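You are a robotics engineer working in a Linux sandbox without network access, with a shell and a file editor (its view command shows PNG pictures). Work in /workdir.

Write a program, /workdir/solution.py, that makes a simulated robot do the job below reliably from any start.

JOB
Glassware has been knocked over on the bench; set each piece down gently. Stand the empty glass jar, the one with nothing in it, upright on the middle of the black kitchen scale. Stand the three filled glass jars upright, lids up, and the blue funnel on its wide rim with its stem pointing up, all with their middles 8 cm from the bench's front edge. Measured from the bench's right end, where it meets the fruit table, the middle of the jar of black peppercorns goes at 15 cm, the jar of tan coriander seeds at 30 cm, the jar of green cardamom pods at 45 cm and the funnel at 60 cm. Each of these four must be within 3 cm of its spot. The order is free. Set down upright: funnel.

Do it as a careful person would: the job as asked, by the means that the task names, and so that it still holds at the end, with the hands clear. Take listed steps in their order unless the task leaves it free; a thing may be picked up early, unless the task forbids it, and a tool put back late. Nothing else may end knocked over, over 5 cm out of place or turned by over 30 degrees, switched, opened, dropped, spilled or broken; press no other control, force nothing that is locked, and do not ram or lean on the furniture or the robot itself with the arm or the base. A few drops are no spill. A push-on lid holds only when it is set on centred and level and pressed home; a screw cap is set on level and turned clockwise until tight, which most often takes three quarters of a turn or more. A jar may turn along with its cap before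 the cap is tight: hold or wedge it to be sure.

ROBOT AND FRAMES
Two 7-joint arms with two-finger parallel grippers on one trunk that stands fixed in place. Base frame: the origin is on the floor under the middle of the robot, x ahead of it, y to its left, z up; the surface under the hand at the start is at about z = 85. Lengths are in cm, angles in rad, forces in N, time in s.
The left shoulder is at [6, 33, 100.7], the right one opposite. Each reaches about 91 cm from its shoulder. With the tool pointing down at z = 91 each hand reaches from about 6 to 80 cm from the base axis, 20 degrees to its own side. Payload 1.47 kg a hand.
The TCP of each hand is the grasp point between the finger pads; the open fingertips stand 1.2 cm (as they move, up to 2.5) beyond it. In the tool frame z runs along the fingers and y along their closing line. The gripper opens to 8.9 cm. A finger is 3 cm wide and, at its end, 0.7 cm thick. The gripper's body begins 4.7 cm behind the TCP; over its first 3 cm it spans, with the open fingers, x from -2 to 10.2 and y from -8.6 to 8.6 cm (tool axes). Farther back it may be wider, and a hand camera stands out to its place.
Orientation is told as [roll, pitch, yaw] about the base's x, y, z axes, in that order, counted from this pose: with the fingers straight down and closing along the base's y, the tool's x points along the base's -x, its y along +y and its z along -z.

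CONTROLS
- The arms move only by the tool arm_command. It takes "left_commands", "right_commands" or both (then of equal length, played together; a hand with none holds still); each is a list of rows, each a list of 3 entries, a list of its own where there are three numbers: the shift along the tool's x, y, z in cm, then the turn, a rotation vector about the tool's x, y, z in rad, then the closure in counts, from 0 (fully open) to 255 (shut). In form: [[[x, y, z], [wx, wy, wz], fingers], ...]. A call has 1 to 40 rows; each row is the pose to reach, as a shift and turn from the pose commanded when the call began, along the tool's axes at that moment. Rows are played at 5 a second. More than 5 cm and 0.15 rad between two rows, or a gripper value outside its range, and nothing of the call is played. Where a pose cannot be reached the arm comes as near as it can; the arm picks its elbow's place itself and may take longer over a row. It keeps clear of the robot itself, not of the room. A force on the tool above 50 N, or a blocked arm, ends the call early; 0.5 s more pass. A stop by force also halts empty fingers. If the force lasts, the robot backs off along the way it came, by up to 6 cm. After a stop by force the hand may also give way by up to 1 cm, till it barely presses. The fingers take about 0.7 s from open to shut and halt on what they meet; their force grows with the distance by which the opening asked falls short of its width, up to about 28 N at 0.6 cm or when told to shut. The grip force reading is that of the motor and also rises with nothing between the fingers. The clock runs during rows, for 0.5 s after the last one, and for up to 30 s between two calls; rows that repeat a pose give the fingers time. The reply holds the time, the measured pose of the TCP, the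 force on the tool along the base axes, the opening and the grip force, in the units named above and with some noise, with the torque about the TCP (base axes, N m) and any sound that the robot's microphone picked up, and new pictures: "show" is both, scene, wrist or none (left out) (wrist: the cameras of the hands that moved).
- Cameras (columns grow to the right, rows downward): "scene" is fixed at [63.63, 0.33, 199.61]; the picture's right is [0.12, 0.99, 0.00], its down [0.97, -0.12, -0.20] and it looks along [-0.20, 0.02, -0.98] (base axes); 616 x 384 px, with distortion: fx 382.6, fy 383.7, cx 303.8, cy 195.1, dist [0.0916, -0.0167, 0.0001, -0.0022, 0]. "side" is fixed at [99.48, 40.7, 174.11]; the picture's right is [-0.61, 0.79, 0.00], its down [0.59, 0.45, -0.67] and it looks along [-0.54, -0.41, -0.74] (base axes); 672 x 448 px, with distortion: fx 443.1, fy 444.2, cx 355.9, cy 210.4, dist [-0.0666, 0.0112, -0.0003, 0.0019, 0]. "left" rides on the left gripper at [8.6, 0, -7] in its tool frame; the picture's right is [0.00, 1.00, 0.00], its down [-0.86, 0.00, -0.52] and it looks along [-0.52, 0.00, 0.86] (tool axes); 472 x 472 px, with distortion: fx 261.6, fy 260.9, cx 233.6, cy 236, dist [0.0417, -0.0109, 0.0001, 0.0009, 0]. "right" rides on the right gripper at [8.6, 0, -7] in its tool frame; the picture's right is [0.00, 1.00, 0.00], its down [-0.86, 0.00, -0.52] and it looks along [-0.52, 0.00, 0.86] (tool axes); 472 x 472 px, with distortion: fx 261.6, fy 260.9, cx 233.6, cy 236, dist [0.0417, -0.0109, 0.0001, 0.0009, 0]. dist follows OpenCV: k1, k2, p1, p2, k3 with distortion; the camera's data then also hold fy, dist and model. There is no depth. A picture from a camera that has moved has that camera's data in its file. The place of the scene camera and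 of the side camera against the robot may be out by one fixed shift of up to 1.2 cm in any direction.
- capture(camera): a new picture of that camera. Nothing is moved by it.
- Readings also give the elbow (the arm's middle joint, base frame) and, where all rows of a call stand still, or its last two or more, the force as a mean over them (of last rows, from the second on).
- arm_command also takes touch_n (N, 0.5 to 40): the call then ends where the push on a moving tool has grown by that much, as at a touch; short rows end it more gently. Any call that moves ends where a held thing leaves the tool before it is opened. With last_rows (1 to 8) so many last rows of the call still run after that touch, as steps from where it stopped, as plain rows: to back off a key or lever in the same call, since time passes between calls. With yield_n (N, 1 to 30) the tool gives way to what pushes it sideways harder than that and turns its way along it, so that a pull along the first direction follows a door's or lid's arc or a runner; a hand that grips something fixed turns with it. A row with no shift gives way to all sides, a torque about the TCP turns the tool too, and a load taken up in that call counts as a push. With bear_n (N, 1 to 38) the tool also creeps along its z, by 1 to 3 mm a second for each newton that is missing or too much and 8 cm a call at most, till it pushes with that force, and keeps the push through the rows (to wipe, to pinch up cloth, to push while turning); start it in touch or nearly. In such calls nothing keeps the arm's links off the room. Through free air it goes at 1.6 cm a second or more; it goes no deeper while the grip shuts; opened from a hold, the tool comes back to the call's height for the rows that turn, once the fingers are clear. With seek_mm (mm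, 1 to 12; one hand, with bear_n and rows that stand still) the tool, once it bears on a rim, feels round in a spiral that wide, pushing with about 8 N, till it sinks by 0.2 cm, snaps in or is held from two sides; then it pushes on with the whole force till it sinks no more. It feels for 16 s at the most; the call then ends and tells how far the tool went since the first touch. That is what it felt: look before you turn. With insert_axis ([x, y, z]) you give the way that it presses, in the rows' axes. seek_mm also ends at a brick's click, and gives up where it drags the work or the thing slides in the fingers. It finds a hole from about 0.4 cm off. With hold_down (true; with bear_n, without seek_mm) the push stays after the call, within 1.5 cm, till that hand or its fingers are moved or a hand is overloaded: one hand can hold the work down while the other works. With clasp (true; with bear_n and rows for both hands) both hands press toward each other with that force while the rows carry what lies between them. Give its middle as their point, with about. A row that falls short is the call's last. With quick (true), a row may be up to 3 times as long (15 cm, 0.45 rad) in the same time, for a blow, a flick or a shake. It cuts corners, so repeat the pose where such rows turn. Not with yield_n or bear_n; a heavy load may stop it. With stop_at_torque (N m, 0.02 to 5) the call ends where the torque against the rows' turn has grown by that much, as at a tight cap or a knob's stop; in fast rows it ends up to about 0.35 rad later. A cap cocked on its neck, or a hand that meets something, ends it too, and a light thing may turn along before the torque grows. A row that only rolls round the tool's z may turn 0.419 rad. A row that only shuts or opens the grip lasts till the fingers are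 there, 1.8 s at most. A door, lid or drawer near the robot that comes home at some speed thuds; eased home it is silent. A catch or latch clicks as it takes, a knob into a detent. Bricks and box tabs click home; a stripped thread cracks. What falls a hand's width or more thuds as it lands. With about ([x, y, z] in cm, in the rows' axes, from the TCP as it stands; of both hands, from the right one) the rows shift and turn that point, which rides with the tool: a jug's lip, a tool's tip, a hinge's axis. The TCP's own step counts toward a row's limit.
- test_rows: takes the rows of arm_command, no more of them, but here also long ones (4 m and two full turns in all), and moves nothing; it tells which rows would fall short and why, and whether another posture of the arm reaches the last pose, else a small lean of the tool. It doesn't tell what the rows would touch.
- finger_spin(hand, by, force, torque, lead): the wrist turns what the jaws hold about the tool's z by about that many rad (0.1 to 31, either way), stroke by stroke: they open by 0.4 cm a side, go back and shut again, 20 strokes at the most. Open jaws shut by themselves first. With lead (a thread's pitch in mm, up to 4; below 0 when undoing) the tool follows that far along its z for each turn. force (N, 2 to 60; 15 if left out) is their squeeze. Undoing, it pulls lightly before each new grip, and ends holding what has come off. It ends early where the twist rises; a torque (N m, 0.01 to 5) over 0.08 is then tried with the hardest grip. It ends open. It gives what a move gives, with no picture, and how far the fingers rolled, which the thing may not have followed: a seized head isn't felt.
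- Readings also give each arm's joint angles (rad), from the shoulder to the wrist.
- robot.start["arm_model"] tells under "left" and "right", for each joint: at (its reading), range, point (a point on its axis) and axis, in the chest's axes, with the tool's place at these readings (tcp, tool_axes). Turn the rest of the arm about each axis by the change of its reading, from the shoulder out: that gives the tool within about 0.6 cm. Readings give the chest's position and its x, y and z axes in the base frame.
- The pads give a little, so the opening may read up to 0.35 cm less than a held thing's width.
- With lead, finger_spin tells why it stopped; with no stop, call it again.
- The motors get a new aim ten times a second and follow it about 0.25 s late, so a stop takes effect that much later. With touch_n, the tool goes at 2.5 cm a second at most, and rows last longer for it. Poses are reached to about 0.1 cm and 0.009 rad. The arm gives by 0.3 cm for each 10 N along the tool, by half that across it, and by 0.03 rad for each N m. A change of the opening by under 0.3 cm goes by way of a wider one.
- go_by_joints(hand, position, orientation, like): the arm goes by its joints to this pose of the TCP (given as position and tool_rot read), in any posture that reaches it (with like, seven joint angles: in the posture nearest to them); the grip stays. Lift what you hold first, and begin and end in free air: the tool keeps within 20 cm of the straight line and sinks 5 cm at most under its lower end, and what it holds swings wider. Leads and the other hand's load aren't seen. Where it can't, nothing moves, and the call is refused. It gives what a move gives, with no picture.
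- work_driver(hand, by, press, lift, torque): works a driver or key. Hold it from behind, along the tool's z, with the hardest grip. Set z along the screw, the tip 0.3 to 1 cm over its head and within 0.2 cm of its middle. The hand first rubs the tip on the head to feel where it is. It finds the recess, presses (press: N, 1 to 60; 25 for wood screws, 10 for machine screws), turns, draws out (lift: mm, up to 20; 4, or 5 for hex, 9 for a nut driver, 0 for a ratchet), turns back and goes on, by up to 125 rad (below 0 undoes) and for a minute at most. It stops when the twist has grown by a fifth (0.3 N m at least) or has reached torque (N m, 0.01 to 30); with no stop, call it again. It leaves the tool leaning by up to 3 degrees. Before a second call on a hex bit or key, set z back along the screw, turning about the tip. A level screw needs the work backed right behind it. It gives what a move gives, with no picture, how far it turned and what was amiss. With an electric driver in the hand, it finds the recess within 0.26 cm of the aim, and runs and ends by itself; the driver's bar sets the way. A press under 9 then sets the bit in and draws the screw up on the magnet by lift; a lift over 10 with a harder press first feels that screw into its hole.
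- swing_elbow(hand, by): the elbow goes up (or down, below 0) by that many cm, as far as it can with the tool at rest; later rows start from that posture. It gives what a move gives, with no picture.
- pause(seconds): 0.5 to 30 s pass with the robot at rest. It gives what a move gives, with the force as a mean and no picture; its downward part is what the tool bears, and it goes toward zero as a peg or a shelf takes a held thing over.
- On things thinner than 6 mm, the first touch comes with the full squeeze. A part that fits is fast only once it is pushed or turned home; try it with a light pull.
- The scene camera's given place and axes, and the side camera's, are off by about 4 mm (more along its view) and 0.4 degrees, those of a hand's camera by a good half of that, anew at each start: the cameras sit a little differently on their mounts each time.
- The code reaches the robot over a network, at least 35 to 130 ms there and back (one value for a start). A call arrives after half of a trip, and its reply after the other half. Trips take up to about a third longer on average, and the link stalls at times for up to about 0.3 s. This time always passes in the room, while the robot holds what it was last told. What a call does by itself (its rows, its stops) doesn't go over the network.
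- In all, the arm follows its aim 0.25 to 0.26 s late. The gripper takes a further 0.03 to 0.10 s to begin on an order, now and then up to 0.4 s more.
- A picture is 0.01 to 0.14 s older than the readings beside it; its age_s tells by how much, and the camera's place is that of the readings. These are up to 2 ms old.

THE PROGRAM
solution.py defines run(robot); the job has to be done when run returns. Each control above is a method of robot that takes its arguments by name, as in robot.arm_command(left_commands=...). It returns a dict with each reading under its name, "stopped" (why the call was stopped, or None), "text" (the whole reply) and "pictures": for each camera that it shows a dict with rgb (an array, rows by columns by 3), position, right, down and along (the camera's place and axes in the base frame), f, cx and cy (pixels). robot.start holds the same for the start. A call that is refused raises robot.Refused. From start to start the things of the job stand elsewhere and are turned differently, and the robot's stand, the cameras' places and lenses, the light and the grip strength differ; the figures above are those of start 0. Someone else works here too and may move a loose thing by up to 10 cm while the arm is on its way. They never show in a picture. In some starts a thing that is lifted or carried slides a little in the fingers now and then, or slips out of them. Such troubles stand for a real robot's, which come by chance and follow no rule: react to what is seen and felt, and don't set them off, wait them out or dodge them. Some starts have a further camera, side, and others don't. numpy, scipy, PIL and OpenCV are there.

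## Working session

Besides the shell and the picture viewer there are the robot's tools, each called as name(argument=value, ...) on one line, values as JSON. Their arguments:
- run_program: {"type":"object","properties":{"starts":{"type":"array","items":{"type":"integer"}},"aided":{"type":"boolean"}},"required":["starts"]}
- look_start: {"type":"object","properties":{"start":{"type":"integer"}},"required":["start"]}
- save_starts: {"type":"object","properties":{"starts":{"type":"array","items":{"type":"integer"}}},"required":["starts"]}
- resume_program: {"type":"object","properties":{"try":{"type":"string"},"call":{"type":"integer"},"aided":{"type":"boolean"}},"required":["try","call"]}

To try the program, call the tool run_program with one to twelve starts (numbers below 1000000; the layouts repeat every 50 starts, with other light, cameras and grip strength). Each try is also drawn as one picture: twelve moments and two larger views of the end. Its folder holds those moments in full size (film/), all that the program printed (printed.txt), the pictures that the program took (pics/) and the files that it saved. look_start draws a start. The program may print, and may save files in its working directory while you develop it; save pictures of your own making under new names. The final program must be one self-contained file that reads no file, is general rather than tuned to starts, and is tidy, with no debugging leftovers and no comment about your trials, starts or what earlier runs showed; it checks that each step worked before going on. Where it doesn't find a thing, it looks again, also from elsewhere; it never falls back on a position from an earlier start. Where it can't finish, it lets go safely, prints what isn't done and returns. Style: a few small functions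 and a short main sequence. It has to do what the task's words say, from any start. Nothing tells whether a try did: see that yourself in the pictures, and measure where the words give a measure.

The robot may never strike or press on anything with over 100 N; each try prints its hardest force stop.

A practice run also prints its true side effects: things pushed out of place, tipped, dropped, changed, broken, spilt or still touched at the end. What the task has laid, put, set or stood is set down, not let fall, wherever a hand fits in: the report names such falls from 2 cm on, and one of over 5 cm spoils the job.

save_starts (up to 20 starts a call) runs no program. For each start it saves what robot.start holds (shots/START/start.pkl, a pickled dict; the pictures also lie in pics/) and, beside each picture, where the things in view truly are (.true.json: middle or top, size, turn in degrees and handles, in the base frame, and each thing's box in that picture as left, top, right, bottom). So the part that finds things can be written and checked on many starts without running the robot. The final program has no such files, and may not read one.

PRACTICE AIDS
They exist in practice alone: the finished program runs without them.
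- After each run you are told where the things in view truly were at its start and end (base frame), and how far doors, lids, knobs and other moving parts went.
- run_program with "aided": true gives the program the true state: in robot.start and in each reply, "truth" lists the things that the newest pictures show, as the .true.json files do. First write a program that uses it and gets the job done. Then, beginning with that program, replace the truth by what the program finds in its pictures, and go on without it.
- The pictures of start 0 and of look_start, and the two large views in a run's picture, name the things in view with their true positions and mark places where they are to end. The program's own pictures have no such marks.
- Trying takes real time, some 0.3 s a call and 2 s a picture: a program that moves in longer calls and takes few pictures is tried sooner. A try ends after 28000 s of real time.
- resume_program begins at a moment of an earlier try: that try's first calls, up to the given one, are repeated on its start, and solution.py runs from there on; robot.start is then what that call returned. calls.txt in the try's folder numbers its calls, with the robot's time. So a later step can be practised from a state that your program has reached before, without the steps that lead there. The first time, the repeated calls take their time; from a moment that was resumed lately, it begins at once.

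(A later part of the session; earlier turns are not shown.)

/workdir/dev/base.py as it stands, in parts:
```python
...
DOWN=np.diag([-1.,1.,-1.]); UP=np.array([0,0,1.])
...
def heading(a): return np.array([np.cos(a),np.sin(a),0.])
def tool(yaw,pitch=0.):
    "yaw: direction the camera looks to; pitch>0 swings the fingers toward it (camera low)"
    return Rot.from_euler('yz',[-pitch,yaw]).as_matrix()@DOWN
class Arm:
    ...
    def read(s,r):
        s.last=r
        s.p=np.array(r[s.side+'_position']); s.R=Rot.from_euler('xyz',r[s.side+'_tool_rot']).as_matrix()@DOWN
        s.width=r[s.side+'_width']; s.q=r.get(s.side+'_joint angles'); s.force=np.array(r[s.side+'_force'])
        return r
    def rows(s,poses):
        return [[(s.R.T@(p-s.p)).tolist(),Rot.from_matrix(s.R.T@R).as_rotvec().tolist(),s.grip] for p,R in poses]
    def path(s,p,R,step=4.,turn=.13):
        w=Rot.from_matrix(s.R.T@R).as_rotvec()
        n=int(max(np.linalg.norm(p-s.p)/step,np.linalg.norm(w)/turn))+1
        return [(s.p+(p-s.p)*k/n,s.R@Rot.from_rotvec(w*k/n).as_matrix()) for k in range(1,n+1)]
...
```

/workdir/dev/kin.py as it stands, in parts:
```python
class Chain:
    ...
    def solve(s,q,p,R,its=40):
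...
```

View /workdir/out/a.png

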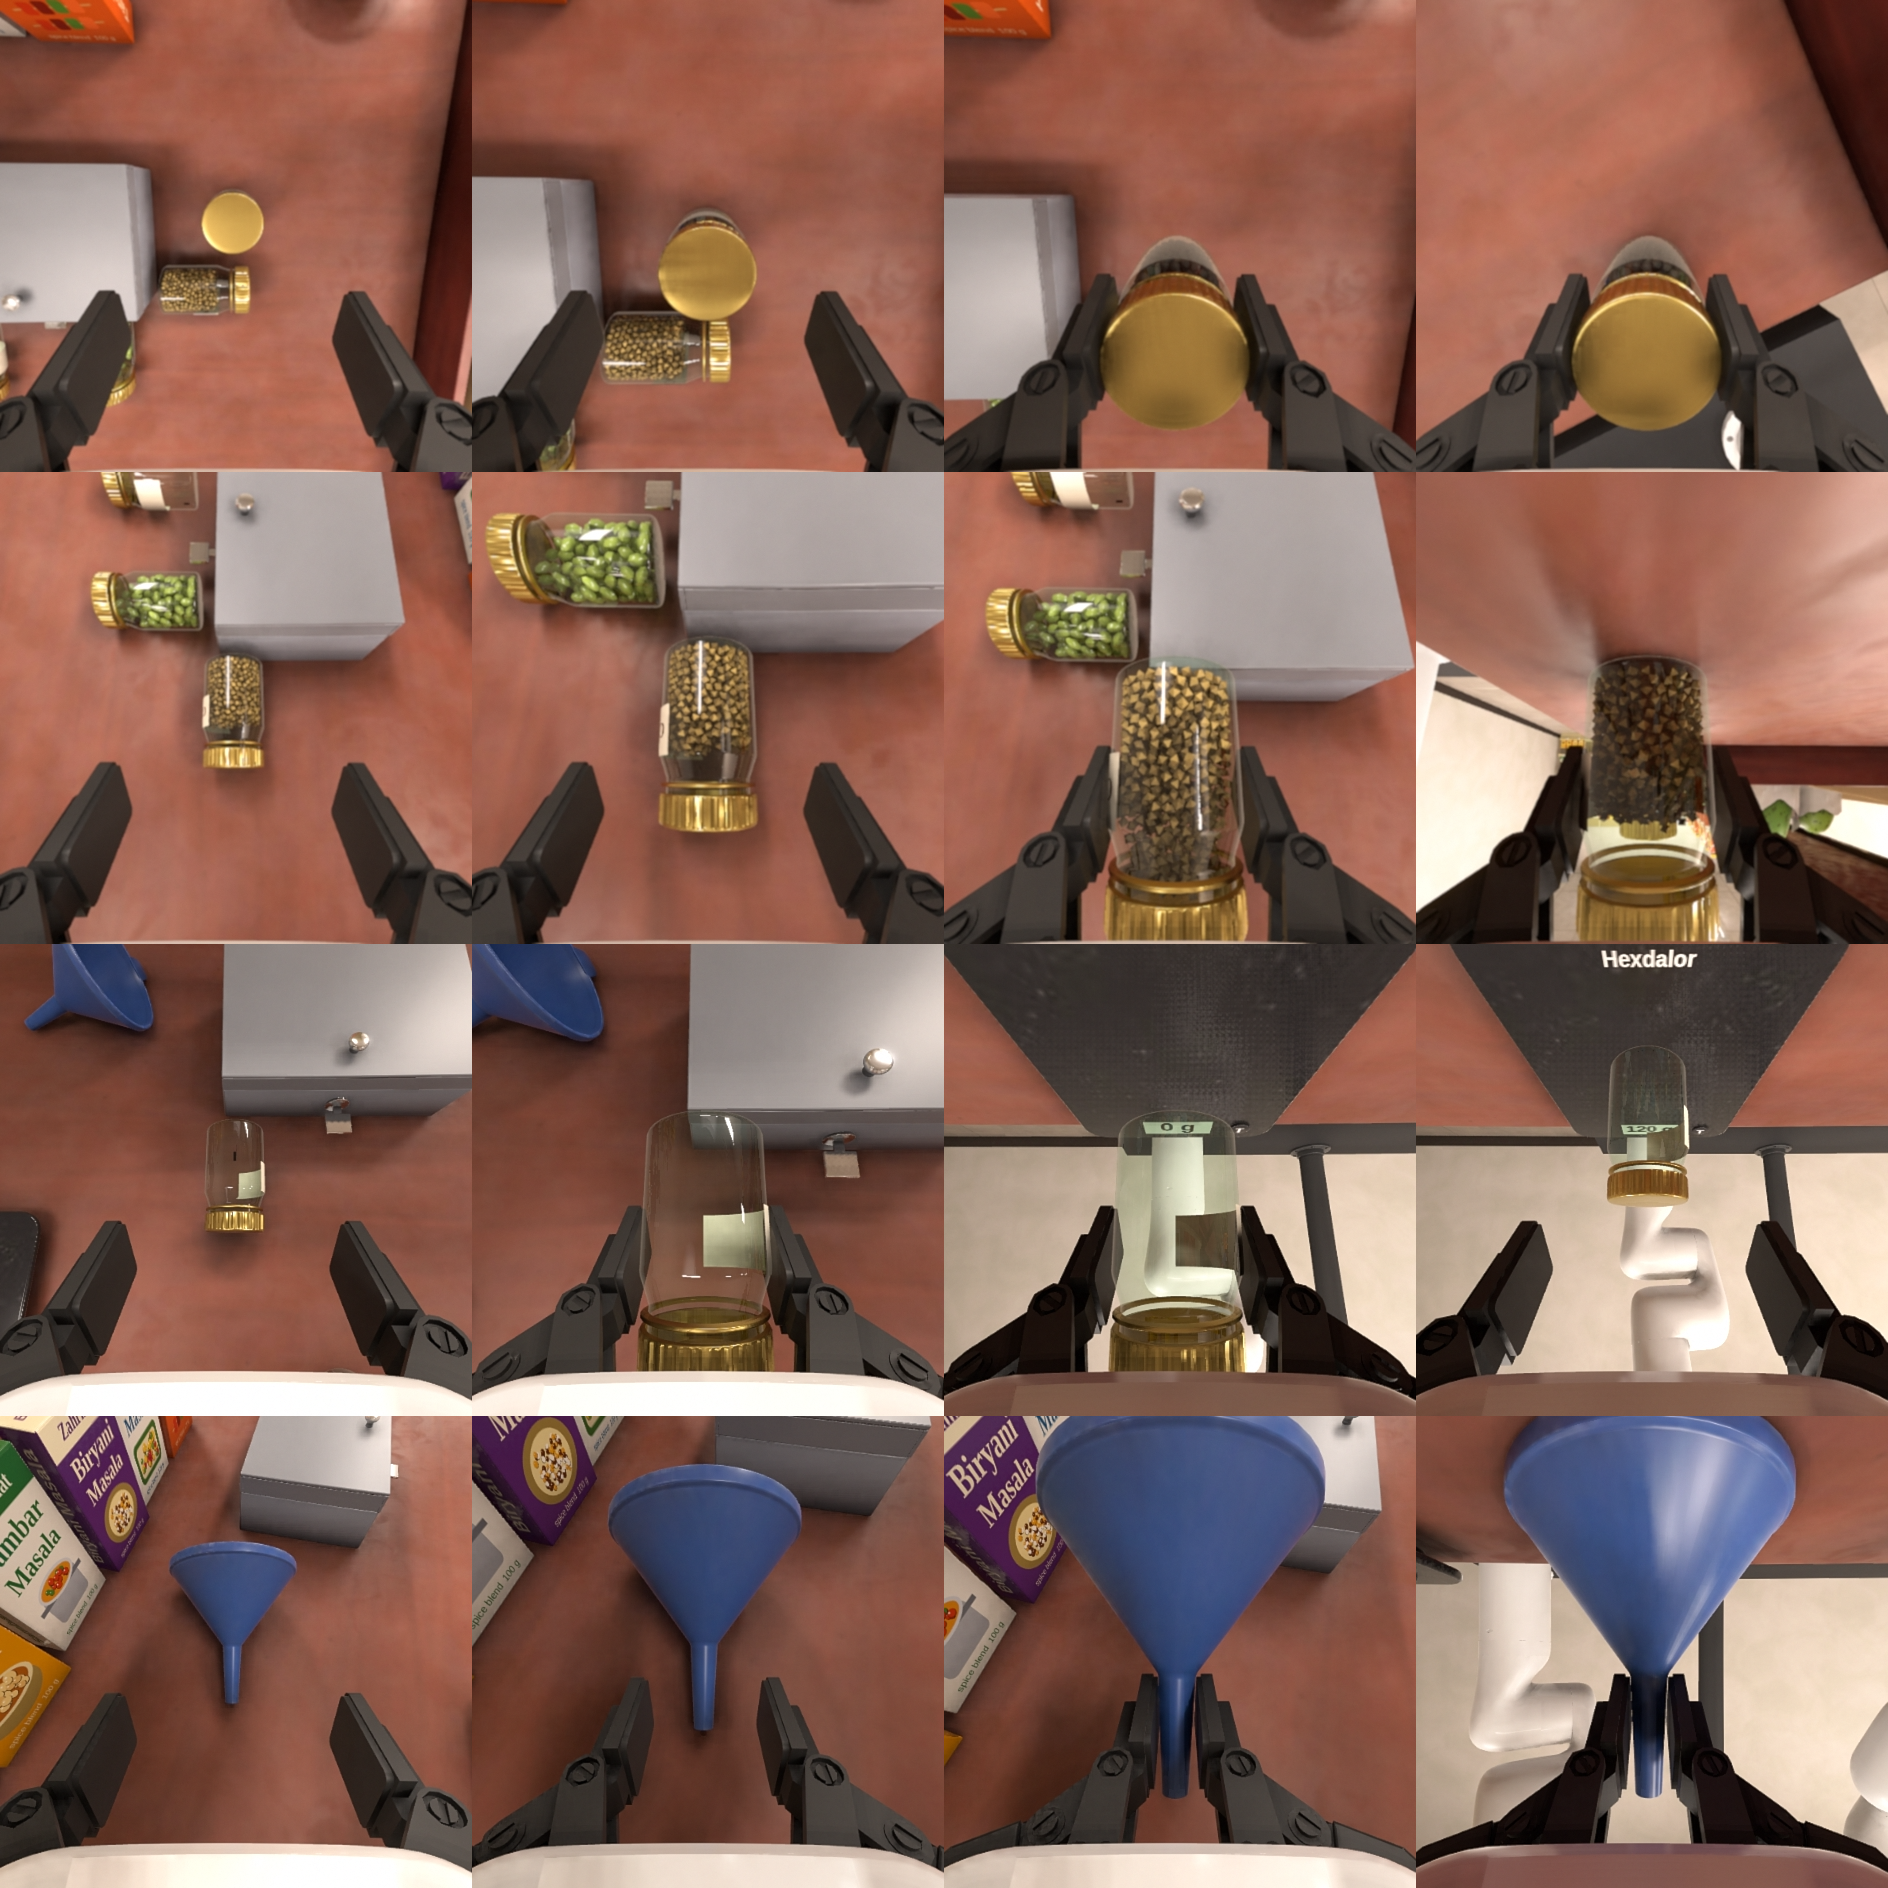

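```bash
cd /workdir; cat > dev/e3.py <<'E'
np.set_printoptions(precision=2,suppress=True,linewidth=150)
d=np.radians
LOG=[]
def jump(A,C,p,R):
    q,e,P=C.solve(np.array([[0,.3,0,1.2,0,1,j] for j in(-2,0,2)],float),np.array(p,float),R)
    q=q[np.argmin(e.round(3))]
    return A.read(A.robot.go_by_joints(hand=A.side,position=list(map(float,p)),orientation=Rot.from_matrix(R@DOWN).as_euler('xyz').tolist(),like=q.tolist()))
def log(tag,r,A=None):
    LOG.append(dict(tag=tag,pics=r.get('pictures'),truth=r['truth'],p=A and A.p,R=A and A.R,w=A and A.width))
    return r
def jars(r):
    return [t for t in r['truth'] if t['name']=='glass spice jar']
def near(r,p): 
    J=jars(r); return min(J,key=lambda t:np.linalg.norm(np.array(t['centre'])-p))
def show(tag,r,A):
    log(tag,r,A); t=near(r,A.p); print('  ',tag,t['centre'],t['yaw'],t['tilt'],'in tool',A.R.T@(t['centre']-A.p),A.width,r['stopped'] and r['stopped'][:150],r.get('sound'),r['time_s'])
def quiet(f,*a,**k):
    import io,contextlib
    with contextlib.redirect_stdout(io.StringIO()): return f(*a,**k)
def survey(H,C):
    for A in H: jump(A,C[A.side],[36,42*(1 if A.side=='left' else -1),118],tool(np.pi,d(-15))); log('survey',A.robot.capture(camera=A.side))
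    log('survey',H[0].robot.capture(camera='scene'))
    for x,y,z,pt in [(58,36,114,-31),(48,13,116,-31),(36,42,118,-15)]:
        P=[A.path(np.array([x,y*s,z]),tool(np.pi,d(pt))) for A,s in zip(H,(1,-1))]; n=max(map(len,P)); P=[p+[p[-1]]*(n-len(p)) for p in P]
        r=H[0].robot.arm_command(left_commands=H[0].rows(P[0]),right_commands=H[1].rows(P[1]),show='wrist' if y<40 else 'scene'); [A.read(r) for A in H]
        if y<40: log('survey',r)
    return r
def move(A,C,t,goal):
    print('=====',A.side,t['centre'],t['yaw'],t['tilt'])
    for k in range(3):
        c=np.array(t['centre'])
        if t['tilt']<20: yaw,pitch,p,yaw2,pitch2,h=np.pi,d(-20),c+UP*3.5,d(150),d(-20),8.1
        else:
            yaw=d(t['yaw']-90);pitch=d(-45);p=c+heading(yaw)*1.2+UP*.5;yaw2,pitch2,h=(np.pi if A.side=='left' or goal[1]>c[1]+3 and abs(t['yaw'])>45 else -np.pi/2),d(45),5.85
        R=tool(yaw,pitch)
        jump(A,C,p-R[:,2]*8+UP*6,R); r=log('pre',A.robot.capture(camera=A.side),A); t=near(r,c)
        if np.linalg.norm(t['centre']-c)>.5: print('MOVED at pre',c,t); continue
        r=log('near',quiet(A.go,p-R[:,2]*5+UP,R,show='wrist'),A); t=near(r,c)
        if np.linalg.norm(t['centre']-c)>.5: print('MOVED at near',c,t); quiet(A.go,A.p+UP*8); continue
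        break
    r=quiet(A.go,p,R,touch_n=6,show='wrist'); show('at',r,A)
    quiet(A.fingers,255)
    r=quiet(A.go,p+UP*7,R,step=2,show='wrist'); show('lift',r,A)
    R2=tool(yaw2,pitch2); g=np.array([*goal[:2],goal[2]+h])
    r=quiet(A.go,g+UP*5,R2,step=2,turn=.1,show='wrist'); show('over',r,A)
    r=quiet(A.go,g-UP*1.5,R2,step=.5,touch_n=2,show='wrist'); show('down',r,A)
    quiet(A.fingers,0)
    r=quiet(A.go,A.p-R2[:,2]*7+UP*2,R2,step=2,show='wrist'); show('off',r,A)
    quiet(A.go,A.p+UP*8,R2)
def run(robot):
    H=Arm(robot,'left'),Arm(robot,'right'); C={s:Chain(robot.start,s) for s in('left','right')}; L,R=H
    try:
        r=survey(H,C)
        B=[t for t in r['truth'] if t['name']=='packing bench'][0]['top']; x=B[0]-5; y=B[1]-87
        J=sorted(jars(r),key=lambda t:(t['tilt']>20,t['centre'][1]))
        for k in range(3): move(R,C['right'],J[k],[x,y+15*k,85])
        jump(R,C['right'],[36,-42,118],tool(np.pi,d(-15)))
        move(L,C['left'],J[3],[x+5.8,y+65,86.8])
        survey(H,C)
    finally:
        pickle.dump(LOG,open('log.pkl','wb'))
E
cat dev/base.py dev/kin.py dev/e3.py > solution.py
```

```text
(no output)
```

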